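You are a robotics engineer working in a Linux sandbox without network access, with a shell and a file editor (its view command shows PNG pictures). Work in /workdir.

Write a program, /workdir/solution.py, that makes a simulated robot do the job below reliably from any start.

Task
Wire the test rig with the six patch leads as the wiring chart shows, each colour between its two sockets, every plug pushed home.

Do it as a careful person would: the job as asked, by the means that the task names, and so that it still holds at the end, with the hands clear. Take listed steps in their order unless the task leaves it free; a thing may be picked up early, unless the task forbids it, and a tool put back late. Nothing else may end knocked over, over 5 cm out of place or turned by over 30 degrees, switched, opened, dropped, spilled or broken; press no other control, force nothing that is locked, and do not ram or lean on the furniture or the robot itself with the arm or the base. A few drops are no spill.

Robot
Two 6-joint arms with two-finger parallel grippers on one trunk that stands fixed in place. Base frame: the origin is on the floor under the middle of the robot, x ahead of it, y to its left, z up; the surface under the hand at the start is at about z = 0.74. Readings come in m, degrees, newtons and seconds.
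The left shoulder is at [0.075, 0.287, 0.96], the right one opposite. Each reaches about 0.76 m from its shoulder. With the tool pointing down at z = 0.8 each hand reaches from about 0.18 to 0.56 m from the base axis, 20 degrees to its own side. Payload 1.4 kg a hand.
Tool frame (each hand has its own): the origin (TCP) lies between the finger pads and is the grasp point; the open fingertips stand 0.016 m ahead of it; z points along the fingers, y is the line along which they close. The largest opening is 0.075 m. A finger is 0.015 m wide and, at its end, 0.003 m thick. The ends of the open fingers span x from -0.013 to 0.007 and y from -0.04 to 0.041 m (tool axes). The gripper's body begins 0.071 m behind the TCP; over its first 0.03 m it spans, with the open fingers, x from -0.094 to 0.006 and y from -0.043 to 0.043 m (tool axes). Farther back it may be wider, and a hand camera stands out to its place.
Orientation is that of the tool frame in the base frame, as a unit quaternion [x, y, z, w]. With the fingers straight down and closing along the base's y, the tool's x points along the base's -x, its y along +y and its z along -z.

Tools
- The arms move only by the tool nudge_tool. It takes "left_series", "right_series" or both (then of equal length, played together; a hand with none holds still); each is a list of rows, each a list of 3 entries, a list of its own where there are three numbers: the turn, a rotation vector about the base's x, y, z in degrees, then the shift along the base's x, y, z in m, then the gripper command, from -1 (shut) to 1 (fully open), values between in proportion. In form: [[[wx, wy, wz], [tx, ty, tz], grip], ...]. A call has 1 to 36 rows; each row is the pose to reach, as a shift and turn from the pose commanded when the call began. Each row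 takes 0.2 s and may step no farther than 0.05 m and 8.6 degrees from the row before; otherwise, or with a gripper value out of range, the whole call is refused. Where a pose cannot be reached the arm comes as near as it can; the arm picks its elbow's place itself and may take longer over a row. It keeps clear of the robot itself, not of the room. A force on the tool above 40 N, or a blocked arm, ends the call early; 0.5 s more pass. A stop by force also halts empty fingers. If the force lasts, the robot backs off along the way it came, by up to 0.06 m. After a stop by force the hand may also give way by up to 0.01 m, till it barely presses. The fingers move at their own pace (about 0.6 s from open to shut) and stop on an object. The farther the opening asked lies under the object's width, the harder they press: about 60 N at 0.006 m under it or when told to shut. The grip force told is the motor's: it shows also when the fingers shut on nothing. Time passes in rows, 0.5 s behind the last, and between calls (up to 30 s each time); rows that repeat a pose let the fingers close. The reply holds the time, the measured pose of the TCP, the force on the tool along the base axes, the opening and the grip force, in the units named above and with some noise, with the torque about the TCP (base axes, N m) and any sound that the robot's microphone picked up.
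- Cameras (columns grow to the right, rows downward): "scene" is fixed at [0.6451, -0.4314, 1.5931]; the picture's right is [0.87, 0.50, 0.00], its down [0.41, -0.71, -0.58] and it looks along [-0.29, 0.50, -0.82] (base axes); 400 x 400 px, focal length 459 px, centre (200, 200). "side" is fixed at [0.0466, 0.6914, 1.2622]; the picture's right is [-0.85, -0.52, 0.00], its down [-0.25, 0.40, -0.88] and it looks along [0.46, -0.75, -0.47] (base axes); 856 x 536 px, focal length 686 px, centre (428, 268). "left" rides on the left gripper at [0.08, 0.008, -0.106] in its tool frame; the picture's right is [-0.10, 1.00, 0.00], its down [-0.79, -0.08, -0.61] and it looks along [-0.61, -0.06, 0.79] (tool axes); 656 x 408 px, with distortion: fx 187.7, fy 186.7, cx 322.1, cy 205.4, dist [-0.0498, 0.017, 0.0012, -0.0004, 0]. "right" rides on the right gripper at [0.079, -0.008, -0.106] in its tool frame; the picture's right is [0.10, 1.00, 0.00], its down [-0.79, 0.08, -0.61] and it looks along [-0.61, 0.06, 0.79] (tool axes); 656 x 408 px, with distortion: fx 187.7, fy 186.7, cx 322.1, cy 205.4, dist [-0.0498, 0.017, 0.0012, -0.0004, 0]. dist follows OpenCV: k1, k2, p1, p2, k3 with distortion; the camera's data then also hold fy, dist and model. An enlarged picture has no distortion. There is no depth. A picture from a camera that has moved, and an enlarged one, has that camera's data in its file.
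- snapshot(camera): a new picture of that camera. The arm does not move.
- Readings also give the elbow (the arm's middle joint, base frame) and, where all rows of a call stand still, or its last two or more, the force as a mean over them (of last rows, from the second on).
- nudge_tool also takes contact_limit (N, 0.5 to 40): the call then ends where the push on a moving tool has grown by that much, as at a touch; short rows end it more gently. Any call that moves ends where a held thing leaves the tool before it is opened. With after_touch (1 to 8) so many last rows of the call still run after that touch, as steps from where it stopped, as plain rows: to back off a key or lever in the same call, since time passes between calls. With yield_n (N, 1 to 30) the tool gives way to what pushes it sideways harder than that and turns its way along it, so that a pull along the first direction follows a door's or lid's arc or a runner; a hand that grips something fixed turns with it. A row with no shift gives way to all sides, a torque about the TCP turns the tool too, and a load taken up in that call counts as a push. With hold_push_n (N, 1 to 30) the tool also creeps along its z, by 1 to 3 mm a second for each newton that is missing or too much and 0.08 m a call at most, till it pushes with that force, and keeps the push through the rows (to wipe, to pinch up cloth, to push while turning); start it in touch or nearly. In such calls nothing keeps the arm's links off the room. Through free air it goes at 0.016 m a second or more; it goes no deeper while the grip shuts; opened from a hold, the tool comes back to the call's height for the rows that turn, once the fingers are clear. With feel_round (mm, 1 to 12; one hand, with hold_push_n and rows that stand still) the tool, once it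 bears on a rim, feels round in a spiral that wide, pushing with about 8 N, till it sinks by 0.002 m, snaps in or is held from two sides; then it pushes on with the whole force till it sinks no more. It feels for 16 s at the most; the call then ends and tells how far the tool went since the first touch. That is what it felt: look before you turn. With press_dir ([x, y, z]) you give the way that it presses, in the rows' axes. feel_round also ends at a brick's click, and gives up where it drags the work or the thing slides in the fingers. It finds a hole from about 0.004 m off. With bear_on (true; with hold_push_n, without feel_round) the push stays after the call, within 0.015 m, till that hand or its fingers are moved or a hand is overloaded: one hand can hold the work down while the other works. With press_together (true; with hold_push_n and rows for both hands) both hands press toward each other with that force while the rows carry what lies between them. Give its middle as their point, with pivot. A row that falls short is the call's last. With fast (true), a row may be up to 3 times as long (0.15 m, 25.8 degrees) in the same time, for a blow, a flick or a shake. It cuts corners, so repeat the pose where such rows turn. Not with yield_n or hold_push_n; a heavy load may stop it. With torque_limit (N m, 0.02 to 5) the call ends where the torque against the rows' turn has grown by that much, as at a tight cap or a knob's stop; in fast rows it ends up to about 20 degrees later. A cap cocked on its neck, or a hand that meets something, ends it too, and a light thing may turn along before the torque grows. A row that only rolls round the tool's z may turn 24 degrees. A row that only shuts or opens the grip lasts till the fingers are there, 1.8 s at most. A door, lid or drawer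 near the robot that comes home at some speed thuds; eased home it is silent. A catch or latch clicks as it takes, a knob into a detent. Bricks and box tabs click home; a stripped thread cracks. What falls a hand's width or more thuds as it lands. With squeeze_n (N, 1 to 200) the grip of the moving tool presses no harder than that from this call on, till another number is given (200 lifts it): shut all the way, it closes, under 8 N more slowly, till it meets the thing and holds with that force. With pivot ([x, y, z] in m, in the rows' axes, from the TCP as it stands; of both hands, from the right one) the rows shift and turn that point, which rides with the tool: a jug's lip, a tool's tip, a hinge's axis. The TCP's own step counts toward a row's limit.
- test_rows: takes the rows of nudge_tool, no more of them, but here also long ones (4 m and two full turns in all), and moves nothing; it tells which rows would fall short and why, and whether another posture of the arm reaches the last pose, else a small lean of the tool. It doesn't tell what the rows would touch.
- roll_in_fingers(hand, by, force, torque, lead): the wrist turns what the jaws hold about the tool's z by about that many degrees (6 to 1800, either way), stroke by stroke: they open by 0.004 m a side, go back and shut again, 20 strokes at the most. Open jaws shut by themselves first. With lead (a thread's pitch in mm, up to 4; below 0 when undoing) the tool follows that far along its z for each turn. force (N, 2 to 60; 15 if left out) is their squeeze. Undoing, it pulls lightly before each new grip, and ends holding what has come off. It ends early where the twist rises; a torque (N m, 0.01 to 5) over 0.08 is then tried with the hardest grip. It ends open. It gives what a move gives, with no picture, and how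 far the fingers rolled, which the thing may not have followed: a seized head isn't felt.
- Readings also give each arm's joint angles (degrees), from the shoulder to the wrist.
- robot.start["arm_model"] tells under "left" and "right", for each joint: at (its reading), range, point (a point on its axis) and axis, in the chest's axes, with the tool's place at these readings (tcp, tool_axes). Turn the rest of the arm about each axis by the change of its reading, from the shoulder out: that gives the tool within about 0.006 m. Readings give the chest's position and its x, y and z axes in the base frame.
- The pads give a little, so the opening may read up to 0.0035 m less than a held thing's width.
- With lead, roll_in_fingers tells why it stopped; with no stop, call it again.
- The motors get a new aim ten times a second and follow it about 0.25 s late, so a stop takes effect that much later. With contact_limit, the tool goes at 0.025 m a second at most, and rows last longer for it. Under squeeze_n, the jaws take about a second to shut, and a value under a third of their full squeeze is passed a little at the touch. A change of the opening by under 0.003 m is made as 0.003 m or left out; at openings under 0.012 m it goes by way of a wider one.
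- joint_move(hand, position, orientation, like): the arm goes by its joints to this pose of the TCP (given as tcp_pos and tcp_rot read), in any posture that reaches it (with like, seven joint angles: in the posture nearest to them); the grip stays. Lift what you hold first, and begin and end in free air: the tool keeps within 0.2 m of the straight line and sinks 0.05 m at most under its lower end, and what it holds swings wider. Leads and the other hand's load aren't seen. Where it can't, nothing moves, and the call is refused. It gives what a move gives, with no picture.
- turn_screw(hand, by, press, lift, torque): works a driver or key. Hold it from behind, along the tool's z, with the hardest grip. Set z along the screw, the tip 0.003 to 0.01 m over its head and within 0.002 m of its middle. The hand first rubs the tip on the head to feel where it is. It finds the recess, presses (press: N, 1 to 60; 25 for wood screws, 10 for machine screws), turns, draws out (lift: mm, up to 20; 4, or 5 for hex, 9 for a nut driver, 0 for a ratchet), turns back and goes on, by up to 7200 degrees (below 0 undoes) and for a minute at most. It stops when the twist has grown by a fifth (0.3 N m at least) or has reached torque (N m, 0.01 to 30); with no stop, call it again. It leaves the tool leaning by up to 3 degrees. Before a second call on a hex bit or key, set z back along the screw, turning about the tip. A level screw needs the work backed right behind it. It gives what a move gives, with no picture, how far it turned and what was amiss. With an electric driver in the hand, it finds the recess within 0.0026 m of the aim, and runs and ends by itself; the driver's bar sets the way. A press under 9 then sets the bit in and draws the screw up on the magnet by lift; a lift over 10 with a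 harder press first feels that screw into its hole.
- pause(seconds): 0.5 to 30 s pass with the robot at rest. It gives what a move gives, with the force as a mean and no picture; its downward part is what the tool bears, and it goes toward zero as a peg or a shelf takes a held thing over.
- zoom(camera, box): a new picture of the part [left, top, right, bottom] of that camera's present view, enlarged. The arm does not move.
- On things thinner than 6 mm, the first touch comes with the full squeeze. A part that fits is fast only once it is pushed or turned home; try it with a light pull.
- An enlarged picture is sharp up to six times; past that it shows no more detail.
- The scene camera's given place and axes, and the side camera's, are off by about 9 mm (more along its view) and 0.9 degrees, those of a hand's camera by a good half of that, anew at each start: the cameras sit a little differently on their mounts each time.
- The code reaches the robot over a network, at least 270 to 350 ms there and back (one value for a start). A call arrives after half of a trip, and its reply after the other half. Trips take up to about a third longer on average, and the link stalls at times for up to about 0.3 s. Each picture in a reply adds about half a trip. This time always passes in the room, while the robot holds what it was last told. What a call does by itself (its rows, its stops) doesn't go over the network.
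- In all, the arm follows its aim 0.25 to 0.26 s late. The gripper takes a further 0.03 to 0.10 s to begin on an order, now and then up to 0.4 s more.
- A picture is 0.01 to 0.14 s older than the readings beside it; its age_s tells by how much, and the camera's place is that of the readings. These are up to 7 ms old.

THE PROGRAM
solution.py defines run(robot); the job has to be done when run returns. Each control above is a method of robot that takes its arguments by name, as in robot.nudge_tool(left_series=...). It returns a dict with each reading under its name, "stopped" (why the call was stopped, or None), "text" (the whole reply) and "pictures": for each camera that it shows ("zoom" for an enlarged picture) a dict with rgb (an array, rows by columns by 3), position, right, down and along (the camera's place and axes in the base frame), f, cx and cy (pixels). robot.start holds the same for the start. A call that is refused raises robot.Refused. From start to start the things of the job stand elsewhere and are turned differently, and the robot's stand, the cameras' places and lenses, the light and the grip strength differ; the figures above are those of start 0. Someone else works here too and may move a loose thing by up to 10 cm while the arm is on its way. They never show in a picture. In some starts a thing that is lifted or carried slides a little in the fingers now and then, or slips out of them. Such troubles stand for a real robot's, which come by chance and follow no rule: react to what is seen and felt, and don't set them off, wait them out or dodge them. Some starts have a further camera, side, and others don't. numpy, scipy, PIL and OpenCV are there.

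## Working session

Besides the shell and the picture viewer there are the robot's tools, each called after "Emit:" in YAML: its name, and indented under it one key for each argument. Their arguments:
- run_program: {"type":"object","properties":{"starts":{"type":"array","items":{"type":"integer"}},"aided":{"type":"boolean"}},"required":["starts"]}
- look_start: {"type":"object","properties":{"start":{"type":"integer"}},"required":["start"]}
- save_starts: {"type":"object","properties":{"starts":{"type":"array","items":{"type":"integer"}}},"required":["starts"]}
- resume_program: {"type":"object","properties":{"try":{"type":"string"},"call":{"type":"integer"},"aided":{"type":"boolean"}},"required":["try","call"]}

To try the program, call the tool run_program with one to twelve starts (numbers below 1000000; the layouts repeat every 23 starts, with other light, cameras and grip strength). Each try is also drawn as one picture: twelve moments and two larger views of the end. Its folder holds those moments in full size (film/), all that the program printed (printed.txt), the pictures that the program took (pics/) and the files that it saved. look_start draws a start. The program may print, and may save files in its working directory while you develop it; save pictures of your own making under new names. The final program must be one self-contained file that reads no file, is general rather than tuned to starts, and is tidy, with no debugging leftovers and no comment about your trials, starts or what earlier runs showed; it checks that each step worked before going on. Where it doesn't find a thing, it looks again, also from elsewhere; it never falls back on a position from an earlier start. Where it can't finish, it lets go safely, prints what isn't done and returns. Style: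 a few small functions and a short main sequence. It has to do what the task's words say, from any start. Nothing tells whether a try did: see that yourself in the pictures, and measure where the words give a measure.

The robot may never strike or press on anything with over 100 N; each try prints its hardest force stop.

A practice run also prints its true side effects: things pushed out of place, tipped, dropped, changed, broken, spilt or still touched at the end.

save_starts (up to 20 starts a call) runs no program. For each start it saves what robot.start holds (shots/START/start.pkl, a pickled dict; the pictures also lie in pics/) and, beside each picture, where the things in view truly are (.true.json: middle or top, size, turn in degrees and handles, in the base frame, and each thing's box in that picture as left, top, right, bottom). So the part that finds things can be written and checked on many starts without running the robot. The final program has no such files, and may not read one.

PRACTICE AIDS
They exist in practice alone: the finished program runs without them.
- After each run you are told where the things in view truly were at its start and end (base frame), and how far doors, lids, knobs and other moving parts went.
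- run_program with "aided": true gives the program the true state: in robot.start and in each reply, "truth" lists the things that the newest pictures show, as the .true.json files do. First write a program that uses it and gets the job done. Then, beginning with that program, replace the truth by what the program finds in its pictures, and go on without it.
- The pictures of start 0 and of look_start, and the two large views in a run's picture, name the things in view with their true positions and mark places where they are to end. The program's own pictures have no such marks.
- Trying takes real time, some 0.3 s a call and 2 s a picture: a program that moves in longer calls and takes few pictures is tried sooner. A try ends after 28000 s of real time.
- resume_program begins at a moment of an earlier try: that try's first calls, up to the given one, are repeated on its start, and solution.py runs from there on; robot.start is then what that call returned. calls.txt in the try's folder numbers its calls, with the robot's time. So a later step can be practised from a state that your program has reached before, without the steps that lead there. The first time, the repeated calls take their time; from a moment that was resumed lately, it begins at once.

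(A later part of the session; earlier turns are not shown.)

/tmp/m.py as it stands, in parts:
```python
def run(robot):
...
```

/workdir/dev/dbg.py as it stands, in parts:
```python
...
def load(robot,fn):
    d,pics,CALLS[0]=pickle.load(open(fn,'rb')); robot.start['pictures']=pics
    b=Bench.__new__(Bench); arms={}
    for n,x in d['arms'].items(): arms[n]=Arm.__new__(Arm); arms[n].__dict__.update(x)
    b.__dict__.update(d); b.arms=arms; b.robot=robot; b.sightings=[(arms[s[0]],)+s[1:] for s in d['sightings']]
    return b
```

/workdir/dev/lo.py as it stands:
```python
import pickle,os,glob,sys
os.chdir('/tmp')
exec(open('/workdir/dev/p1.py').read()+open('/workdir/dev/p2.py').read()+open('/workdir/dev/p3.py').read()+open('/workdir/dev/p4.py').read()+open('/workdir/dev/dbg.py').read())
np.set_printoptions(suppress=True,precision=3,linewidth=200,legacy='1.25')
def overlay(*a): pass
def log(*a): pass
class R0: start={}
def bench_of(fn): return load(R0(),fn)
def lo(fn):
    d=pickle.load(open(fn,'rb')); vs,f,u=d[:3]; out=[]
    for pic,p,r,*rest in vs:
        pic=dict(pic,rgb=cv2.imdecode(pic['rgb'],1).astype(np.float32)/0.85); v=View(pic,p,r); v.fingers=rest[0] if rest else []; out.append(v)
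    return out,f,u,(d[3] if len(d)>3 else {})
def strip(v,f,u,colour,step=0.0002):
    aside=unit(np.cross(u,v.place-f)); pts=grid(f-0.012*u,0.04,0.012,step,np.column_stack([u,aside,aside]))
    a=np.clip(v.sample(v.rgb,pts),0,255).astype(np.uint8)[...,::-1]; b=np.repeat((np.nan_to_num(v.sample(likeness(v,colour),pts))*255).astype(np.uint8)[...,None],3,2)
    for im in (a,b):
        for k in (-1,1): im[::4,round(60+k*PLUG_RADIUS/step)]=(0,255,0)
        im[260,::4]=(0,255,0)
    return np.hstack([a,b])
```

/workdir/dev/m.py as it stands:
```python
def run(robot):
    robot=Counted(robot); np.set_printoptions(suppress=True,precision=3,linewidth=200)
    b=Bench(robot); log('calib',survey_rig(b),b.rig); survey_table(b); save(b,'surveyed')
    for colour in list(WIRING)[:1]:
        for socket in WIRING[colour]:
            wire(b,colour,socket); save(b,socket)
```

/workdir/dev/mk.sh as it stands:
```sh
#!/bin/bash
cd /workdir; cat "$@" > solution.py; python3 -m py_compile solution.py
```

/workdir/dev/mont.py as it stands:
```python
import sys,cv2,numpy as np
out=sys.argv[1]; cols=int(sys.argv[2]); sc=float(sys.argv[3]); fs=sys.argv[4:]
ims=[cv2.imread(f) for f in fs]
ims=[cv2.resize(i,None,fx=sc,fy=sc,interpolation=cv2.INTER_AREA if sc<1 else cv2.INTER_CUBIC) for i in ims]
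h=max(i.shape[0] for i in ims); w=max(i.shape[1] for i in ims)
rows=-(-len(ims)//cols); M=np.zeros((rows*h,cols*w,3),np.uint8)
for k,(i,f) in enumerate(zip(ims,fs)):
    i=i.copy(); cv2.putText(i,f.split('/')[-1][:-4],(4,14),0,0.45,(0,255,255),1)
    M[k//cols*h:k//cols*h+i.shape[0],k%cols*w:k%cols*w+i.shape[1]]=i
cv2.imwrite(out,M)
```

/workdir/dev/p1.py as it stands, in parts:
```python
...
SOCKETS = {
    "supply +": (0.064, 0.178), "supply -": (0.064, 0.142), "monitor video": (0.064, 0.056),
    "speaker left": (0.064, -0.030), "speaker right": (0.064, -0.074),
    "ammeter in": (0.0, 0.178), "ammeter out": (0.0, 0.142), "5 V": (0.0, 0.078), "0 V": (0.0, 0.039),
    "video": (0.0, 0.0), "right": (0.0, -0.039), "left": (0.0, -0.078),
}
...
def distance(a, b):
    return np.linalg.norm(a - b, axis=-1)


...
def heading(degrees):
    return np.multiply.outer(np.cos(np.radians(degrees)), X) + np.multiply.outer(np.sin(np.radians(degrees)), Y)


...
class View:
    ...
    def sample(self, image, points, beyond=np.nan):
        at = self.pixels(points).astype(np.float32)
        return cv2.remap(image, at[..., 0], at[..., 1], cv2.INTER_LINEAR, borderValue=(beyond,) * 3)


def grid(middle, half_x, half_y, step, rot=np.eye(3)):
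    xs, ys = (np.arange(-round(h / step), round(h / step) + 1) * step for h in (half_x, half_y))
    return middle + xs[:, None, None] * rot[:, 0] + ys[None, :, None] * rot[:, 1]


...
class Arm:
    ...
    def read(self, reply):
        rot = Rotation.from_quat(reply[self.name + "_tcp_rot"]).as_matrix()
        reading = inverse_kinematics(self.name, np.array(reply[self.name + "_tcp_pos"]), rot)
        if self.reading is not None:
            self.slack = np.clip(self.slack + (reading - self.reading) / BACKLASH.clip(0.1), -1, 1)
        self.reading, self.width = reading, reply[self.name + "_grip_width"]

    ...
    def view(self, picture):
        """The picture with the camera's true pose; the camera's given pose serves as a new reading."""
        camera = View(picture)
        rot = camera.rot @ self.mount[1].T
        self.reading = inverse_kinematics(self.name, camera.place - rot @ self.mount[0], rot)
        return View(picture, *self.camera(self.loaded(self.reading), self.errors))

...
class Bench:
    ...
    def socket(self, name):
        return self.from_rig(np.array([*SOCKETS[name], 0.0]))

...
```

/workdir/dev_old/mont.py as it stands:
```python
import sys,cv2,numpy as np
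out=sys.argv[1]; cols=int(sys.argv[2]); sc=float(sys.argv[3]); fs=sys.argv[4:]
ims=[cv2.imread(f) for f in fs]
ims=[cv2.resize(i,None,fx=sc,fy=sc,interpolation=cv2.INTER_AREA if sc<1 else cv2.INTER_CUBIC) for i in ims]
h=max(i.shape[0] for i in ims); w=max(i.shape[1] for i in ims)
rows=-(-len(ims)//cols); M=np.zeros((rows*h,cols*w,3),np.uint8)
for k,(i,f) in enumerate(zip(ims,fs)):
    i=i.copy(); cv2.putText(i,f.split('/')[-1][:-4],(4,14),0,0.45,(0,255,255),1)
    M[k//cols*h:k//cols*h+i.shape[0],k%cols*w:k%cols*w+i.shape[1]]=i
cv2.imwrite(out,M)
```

View /workdir/v/a.png

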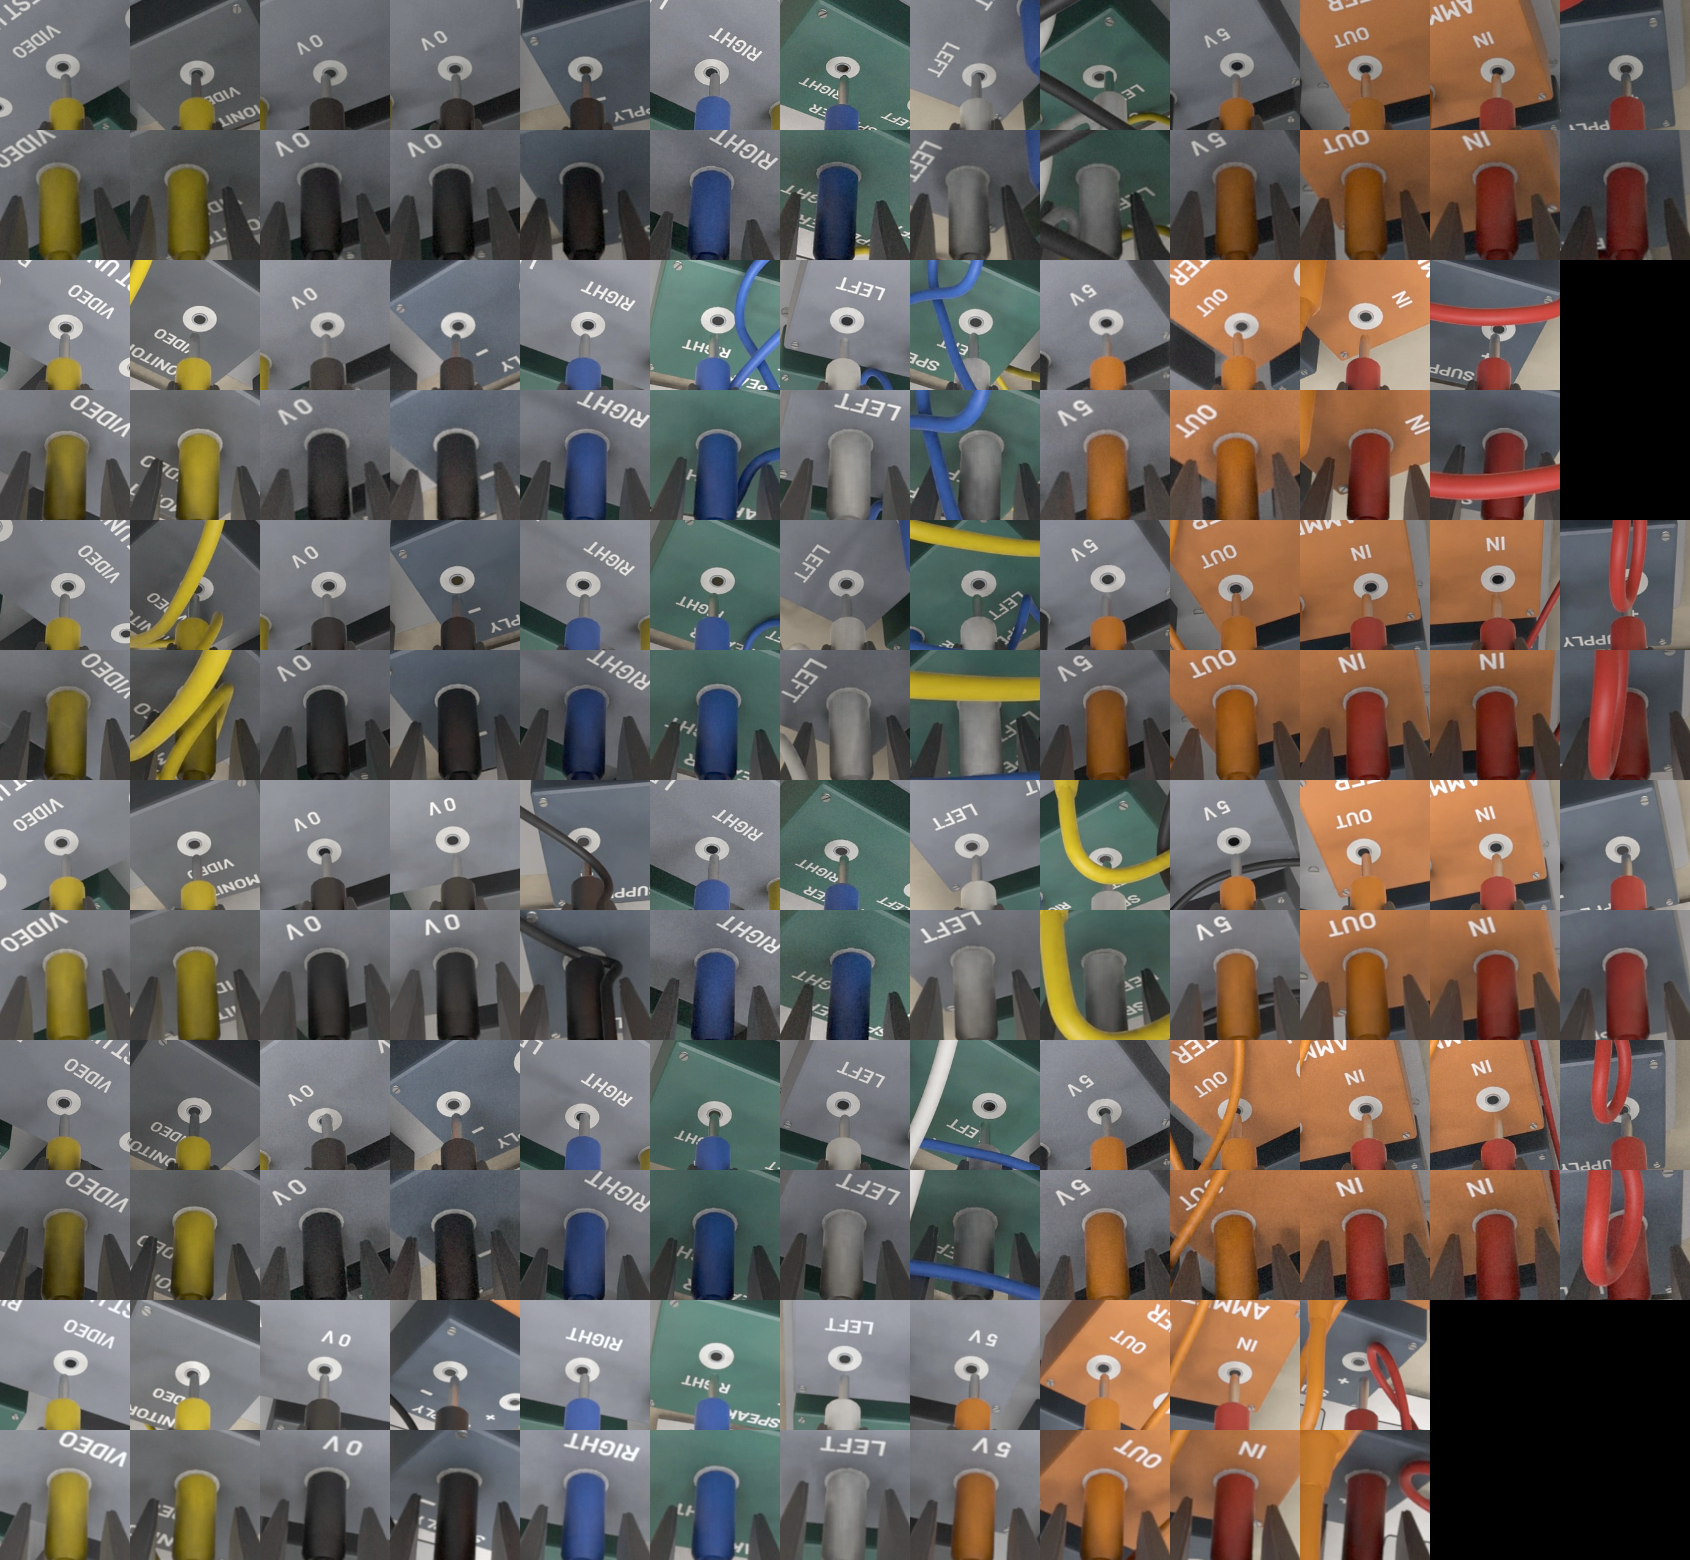

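```bash
cd /workdir && grep -h -A1 'heard: pop' runs/025_*/log.txt | grep push | cut -c1-100; for s in 24 39 38 42; do grep -B9 SETBACK runs/025_start$s/log.txt | awk '/^== /{p=1} p' | cut -c1-130; done; python3 - <<'E'
import glob,os,subprocess
fs=[]
for s,c,n in ((24,'black',0),(39,'black',0),(38,'red',0),(42,'red',0)):
    al=sorted(glob.glob(f'/workdir/runs/025_start{s}/o*.jpg'))
    k=[i for i in range(1,len(al)) if 'scene' in al[i] and 'scene' in al[i-1] and 'scene' in al[i-2] and c in al[i-3]]
    i=k[-1]; fs+=al[i-2:i]
print([f[-22:] for f in fs]); subprocess.run(['python3','/workdir/dev/mont.py','/workdir/v/a.png','4','1.0']+fs)
E
```

```text
  push 440.0 -27 [0.0, 0.0] [-90.2671, 0.8383, 130.4146] [-0.4, 0.6, -0.4] 0.0107
  push 1175.4 -18 [0.0, 0.0] [-52.8717, 23.8438, 45.6852] [0.4, 0.2, -1.3] 0.0109
  push 473.4 -24 [0.0, 0.0] [-80.7567, 29.8245, 137.1378] [0.2, 1.9, 1.4] 0.0113
  push 1215.8 -27 [0.0, 0.0] [-78.3897, 22.2447, 87.273] [-1.8, 0.9, 0.0] 0.0109
== 386.3 black supply - left 0.023 20 170 [0.5542, 0.2057, 0.7746]
  option 0.6764 [0.4217, 0.0543] [-0.94, 0.34] left 0.6758
  located [0.4094, 0.06, 0.7448] [-0.9997, 0.0226, -0.0032] up 0.0003 0.3367 0.1875
  option 0.6137 [0.4652, -0.0267] [-0.0, -1.0] left 1.075
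SETBACK 406.7 no loose plug lies within reach
== 421.4 black supply - left 0.0278 20 170 [0.5708, 0.1724, 0.7762]
  option 0.6671 [0.4265, 0.0219] [-0.94, 0.34] left 0.6196
  located [0.4074, 0.0267, 0.7512] [-0.8512, 0.0797, -0.5187] up 0.0051 0.6408 0.25
  option 0.6147 [0.425, 0.0194] [-0.94, 0.34] left 0.5929
  option 0.6424 [0.4685, -0.0531] [-0.0, -1.0] left 1.075
SETBACK 443.5 no loose plug lies within reach
== 1135.1 red supply + left 0.0443 20 170 [0.4673, 0.1599, 0.7751]
  option 0.7897 [0.349, 0.0544] [-1.0, 0.0] left 1.0255
  option 0.7999 [0.349, 0.0584] [-0.98, -0.17] left 1.0
SETBACK 1146.4 no loose plug lies within reach
== 1171.0 red supply + left 0.0635 20 170 [0.4595, 0.1272, 0.7761]
  option 0.7753 [0.3535, 0.0413] [-0.98, -0.17] left 1.1066
  option 0.7859 [0.3535, 0.0483] [-0.87, -0.5] left 1.0
SETBACK 1182.4 no loose plug lies within reachTraceback (most recent call last):
  File "<stdin>", line 6, in <module>
IndexError: list index out of range
```

View /workdir/v/a.png

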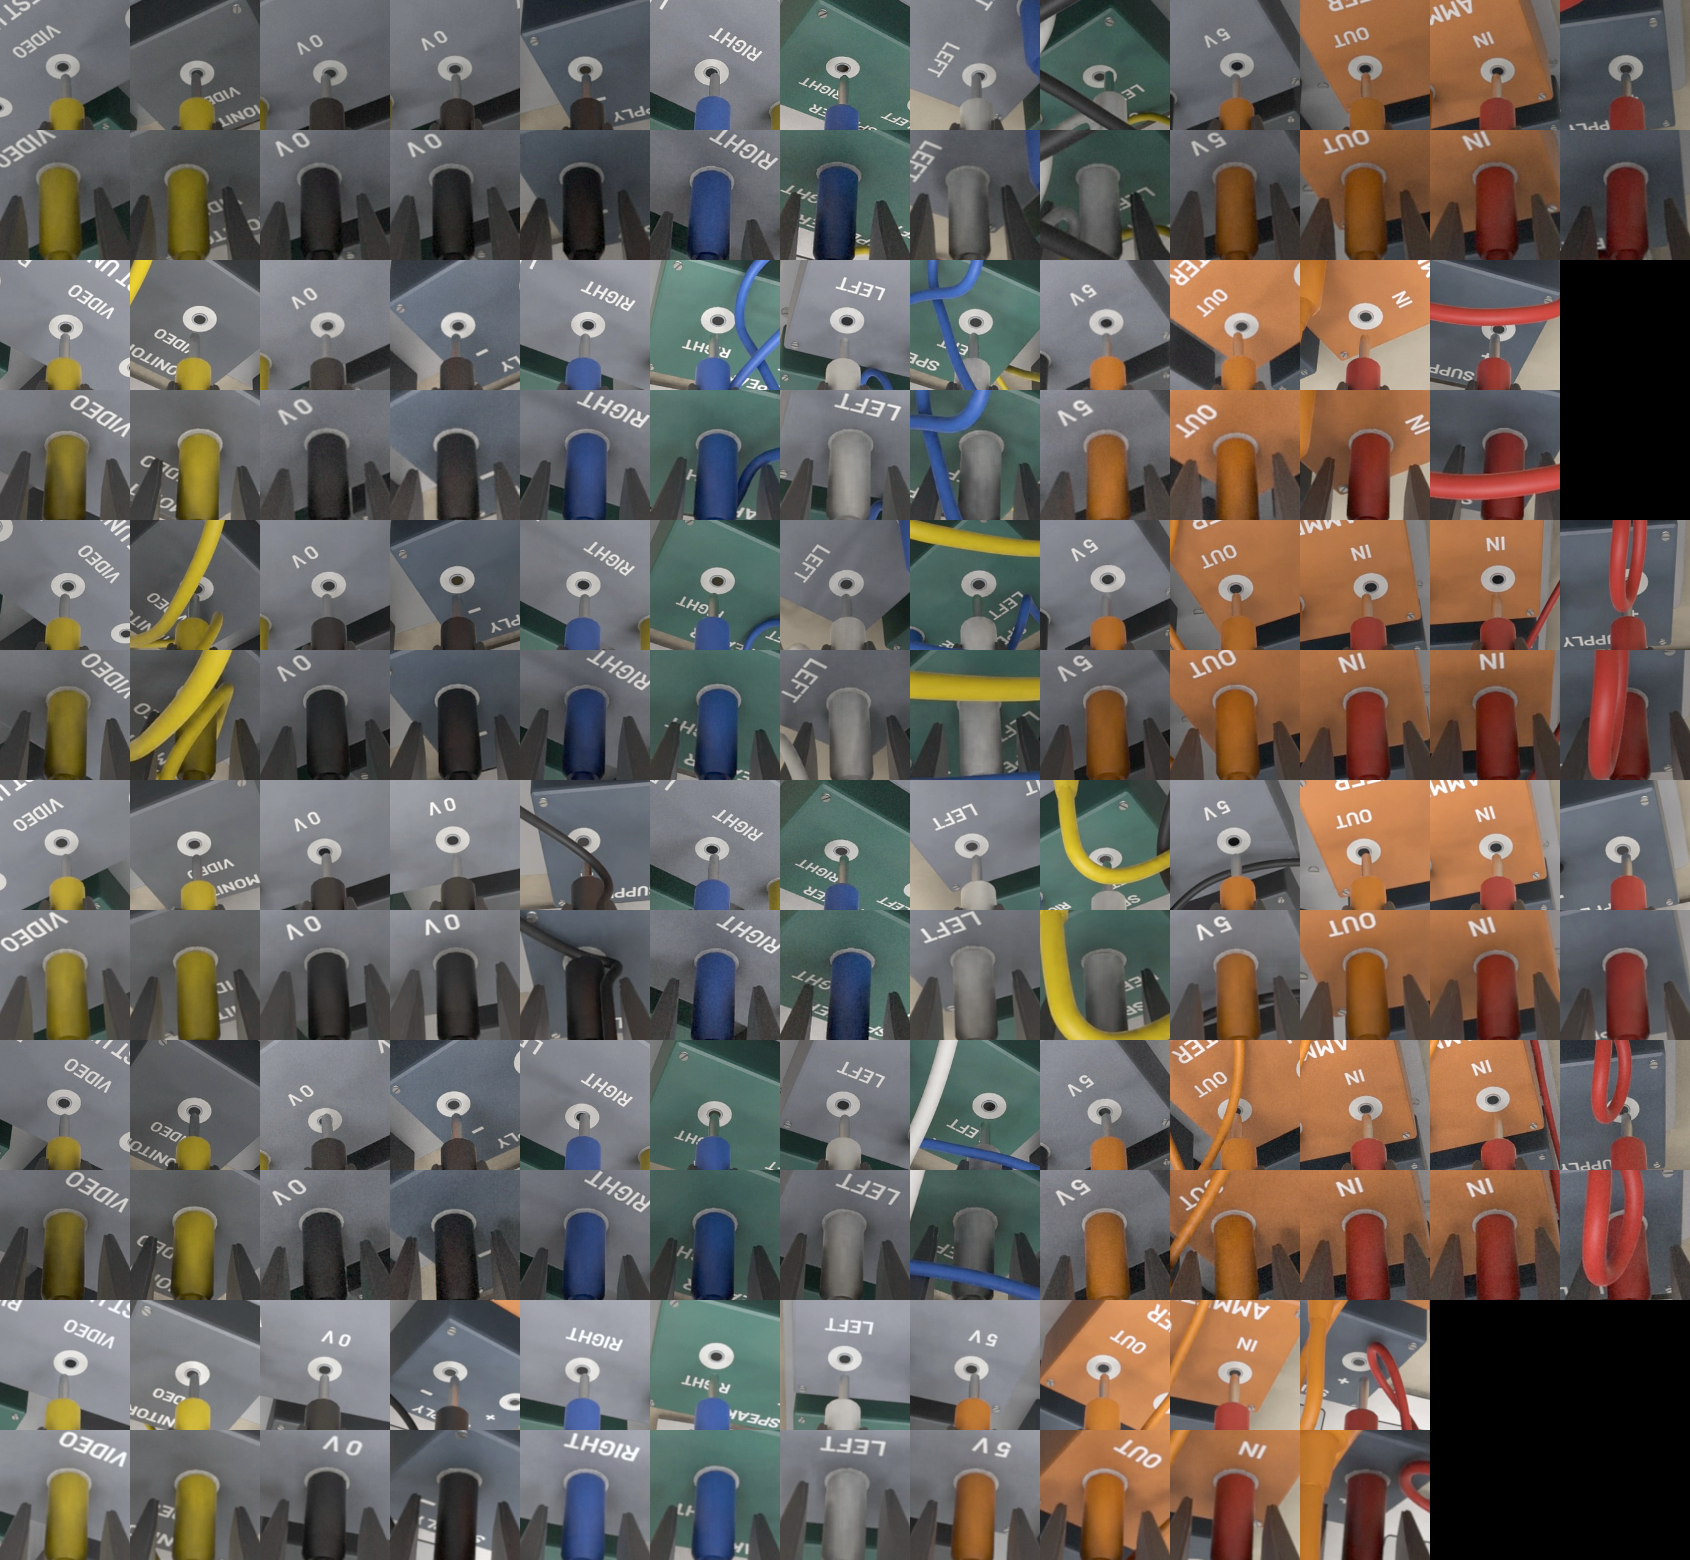

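```bash
cd /workdir && python3 - <<'E'
import glob,os,subprocess,pickle,numpy as np
fs=[]
for s,c in ((24,'black'),(39,'black'),(38,'red'),(42,'red'),(24,'orange'),(35,'yellow')):
    al=sorted(glob.glob(f'/workdir/runs/025_start{s}/o*.jpg'))
    for i,f in enumerate(al):
        if f.endswith(c+'.jpg'):
            vs,p,u,ex=pickle.load(open(f.replace('_'+c+'.jpg','.pkl'),'rb'))
            if len(vs)==1 and np.linalg.norm(p)>0.1:
                fs+=[[x for x in al[:i] if 'scene' in x][-1],al[i+1]]; break
subprocess.run(['python3','/workdir/dev/mont.py','/workdir/v/a.png','4','1.0']+fs)
E
for s in 24 39 38 42; do grep -B30 SETBACK runs/025_start$s/log.txt | grep 'lay out' | tail -1; done
```

```text
  lay out left [0.3257, 0.1803] [-0.9033, 0.4289] 0.0458 [0.3826, 0.1616, 1.0936] [-0.9236, 0.3353, 0.1858] [0.6675, 0.7255, 0.1677]
  lay out left [0.3335, 0.1509] [-0.9057, 0.4239] 0.0463 [0.393, 0.134, 1.0956] [-0.9236, 0.3353, 0.1858] [0.6675, 0.7255, 0.1677]
  lay out left [0.265, 0.0814] [-0.8657, -0.5005] 0.1559 [0.3029, 0.1074, 1.0644] [-0.6047, -0.3727, 0.7039] [0.4152, 0.8511, 0.3214]
  lay out left [0.265, 0.0458] [-0.8526, -0.5225] 0.1572 [0.3038, 0.0729, 1.0651] [-0.6047, -0.3727, 0.7039] [0.4152, 0.8511, 0.3214]
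```

View /workdir/v/a.png

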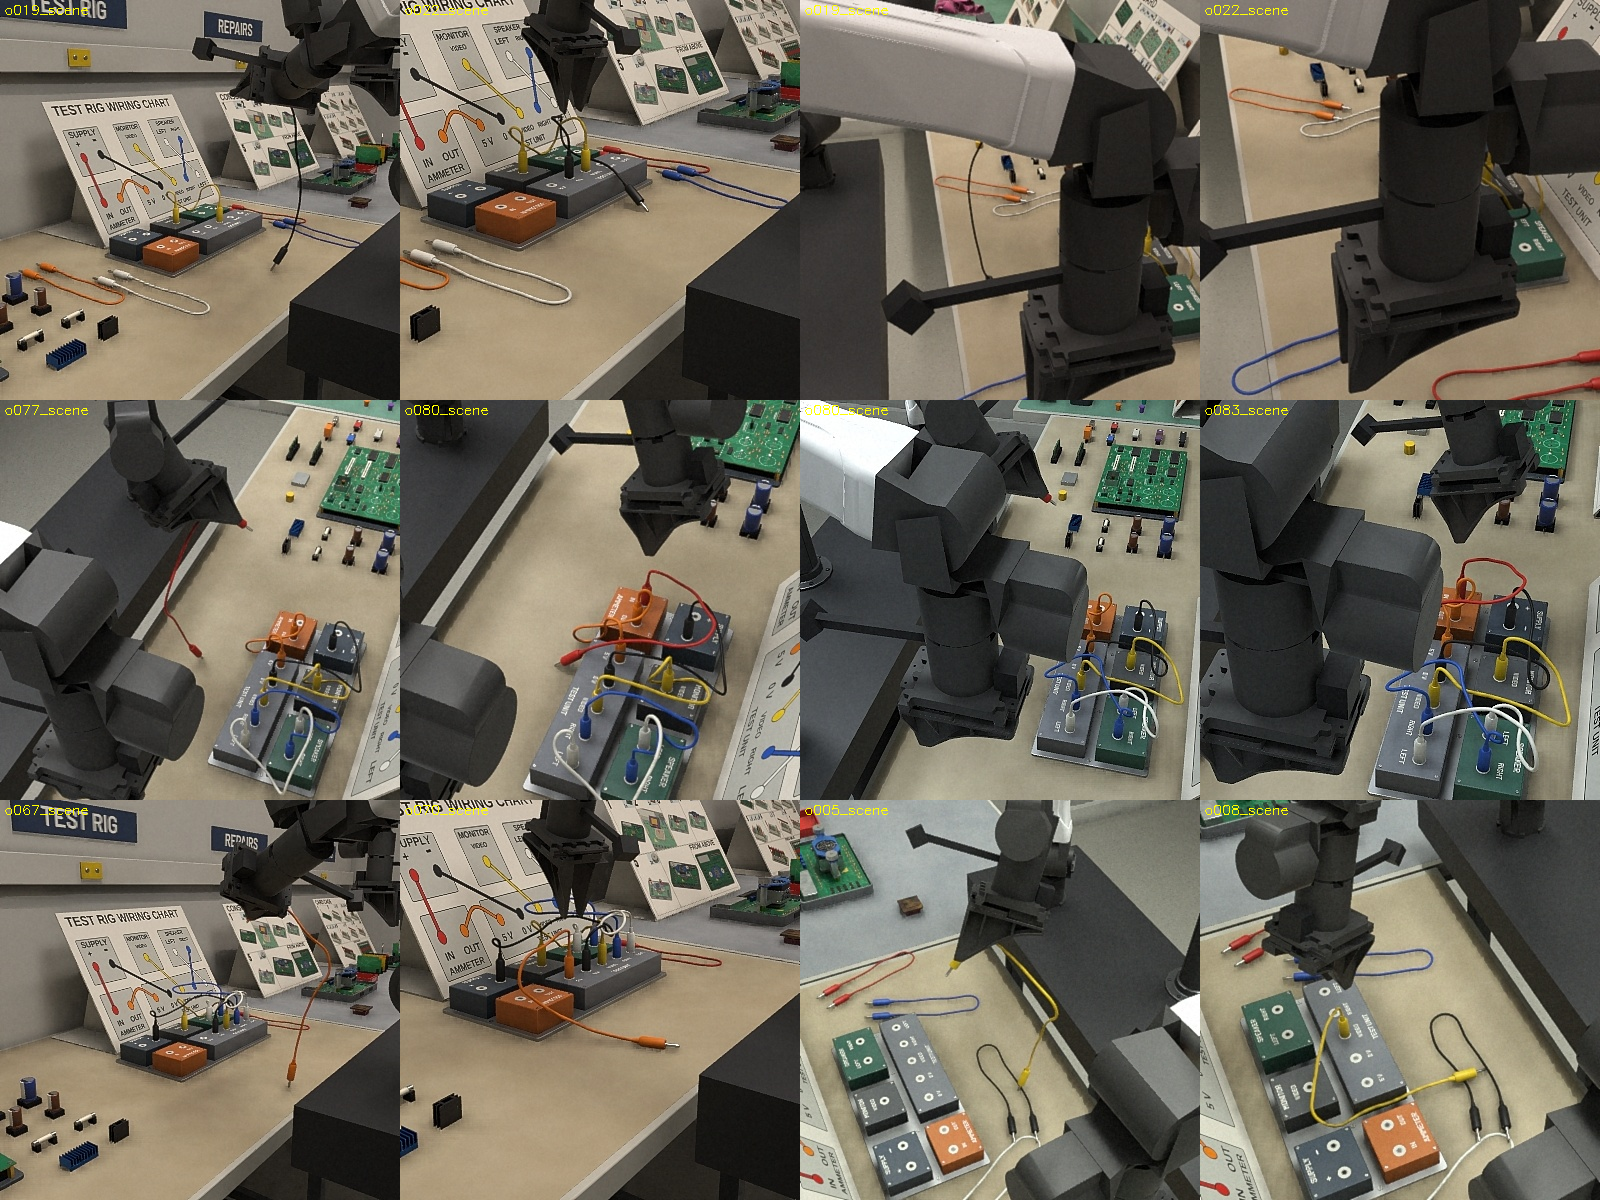

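```bash
cd /workdir && cat >> dev/p2.py <<'E'


def rim_shown(view, colour, hole):
    """The share of a socket's near rim that shows as the thin white line round the foot of a plug that is home."""
    toward = np.degrees(np.arctan2(*(view.place - hole)[1::-1])) + np.arange(-84, 85, 12)
    middles, grey = grid(hole, 0.004, 0.004, 0.00025).reshape(-1, 1, 3), np.float32(view.rgb).min(axis=2)
    plug, rim, box = (view.sample(cv2.GaussianBlur(grey, (0, 0), 1), middles + radius * heading(toward), 0) + 10
                      for radius in (0.0052, 0.0065, 0.0079))
    return np.clip(10 * rim / np.maximum(box, plug * (colour != "white")) - 10.2, 0, 1).mean(axis=1).max()
E
cat > dev/t25.py <<'E'
exec(open('/workdir/dev/lo.py').read())
for run in sorted(glob.glob(f'/workdir/runs/{sys.argv[1]}_*')):
    b=bench_of(sorted(glob.glob(run+'/state_*.pkl'))[0]); out=[]; neg=[]
    for fn in sorted(glob.glob(run+'/o*.pkl')):
        vs,f,u,ex=lo(fn)
        if np.linalg.norm(f)>0.1 and len(vs)==1:
            h=min((b.socket(s) for s in SOCKETS),key=lambda h:distance(h,f))
            out.append('%s %.2f'%(ex['colour'][:3],rim_shown(vs[0],ex['colour'],h)))
    print(run[-7:],' '.join(out))
E
python3 dev/t25.py 025; python3 dev/t25.py 024
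```

```text
start24 yel 1.00 yel 1.00 bla 1.00 bla 1.00 bla 1.00 blu 1.00 blu 1.00 whi 1.00 whi 1.00 ora 1.00 ora 1.00 red 1.00 red 1.00
start35 yel 0.95 yel 1.00 bla 1.00 bla 1.00 blu 1.00 blu 1.00 whi 1.00 whi 1.00 ora 1.00 ora 1.00 red 1.00 red 1.00
start38 yel 1.00 yel 0.41 bla 1.00 bla 1.00 blu 1.00 blu 1.00 whi 1.00 whi 0.93 ora 1.00 ora 1.00 red 1.00 red 1.00 red 0.73
start39 yel 1.00 yel 1.00 bla 1.00 bla 1.00 bla 0.73 blu 1.00 blu 1.00 whi 1.00 whi 1.00 ora 1.00 ora 1.00 red 1.00 red 1.00
start42 yel 0.95 yel 1.00 bla 1.00 bla 1.00 blu 1.00 blu 1.00 whi 1.00 whi 1.00 ora 1.00 ora 1.00 red 1.00 red 1.00 red 0.60
start53 yel 1.00 yel 1.00 bla 1.00 bla 1.00 blu 1.00 blu 1.00 whi 1.00 ora 1.00 ora 1.00 red 1.00 red 1.00
_start0 yel 1.00 yel 0.80 bla 1.00 bla 1.00
start24 yel 1.00 yel 1.00 bla 1.00 bla 1.00 bla 1.00 bla 1.00 bla 1.00 bla 1.00
start28 yel 1.00 yel 1.00 bla 1.00 bla 1.00
start35 yel 1.00 yel 0.80 bla 1.00 bla 1.00
start38 yel 1.00 yel 0.52 bla 1.00 bla 1.00
start39 yel 1.00 yel 1.00 yel 1.00 bla 1.00 bla 1.00
```

```bash
cd /workdir; ls; ls dev; wc -l dev/p*.py; cat dev/r.sh
```

```text
__pycache__
dev
dev_old
pics
runs
shots
solution.py
start0
v
base.py
dbg.py
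e10.py
e11.py
e12.py
e13.py
e14.py
e15.py
e16.py
e17.py
e18.py
e2.py
e3.py
e4.py
e5.py
e6.py
e7.py
e8.py
e9.py
ed.py
fit.py
ik.py
kin.py
kin2.py
last.sh
lo.py
m.py
m1.py
mk.sh
mont.py
off.py
ov.sh
p1.py
p2.py
p3.py
p4.py
pnp.pkl
r.sh
rig.py
sum.py
t1.py
t10.py
t11.py
t12.py
t13.py
t14.py
t15.py
t16.py
t17.py
t18.py
t19.py
t2.py
t20.py
t21.py
t22.py
t23.py
t24.py
t25.py
t3.py
t4.py
t5.py
t6.py
t7.py
t8.py
t9.py
vik.py
  576 dev/p1.py
  134 dev/p2.py
  472 dev/p3.py
  102 dev/p4.py
 1284 total
#!/bin/bash
# r.sh state.pkl|- [colours] : build a dev solution that resumes from a state (or '-' for a fresh start)
cd /workdir; S=$1; shift
cat > /tmp/m.py <<EOT


def run(robot):
    import traceback
    robot=Counted(robot); np.set_printoptions(suppress=True,precision=3,linewidth=200,legacy='1.25')
    try:
        if '$S'=='-':
            b=Bench(robot); log('calib',survey_rig(b),b.rig); survey_table(b); save(b,'surveyed')
        else: b=load(robot,'/workdir/runs/$S')
        for colour in '$*'.split() or WIRING:
            if any(s not in b.wired for s in WIRING[colour]): wire(b,colour)
        finish(b); log('END',b.reply['time'],len(b.wired),b.sounds.count('snap'),b.sounds.count('pop'))
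    except Exception as e:
        log(traceback.format_exc()); print('CRASH',repr(e)[:100])
    pickle.dump(PLAYS,open('plays.pkl','wb'))
EOT
dev/mk.sh dev/p1.py dev/p2.py dev/p3.py dev/p4.py dev/dbg.py /tmp/m.py
```

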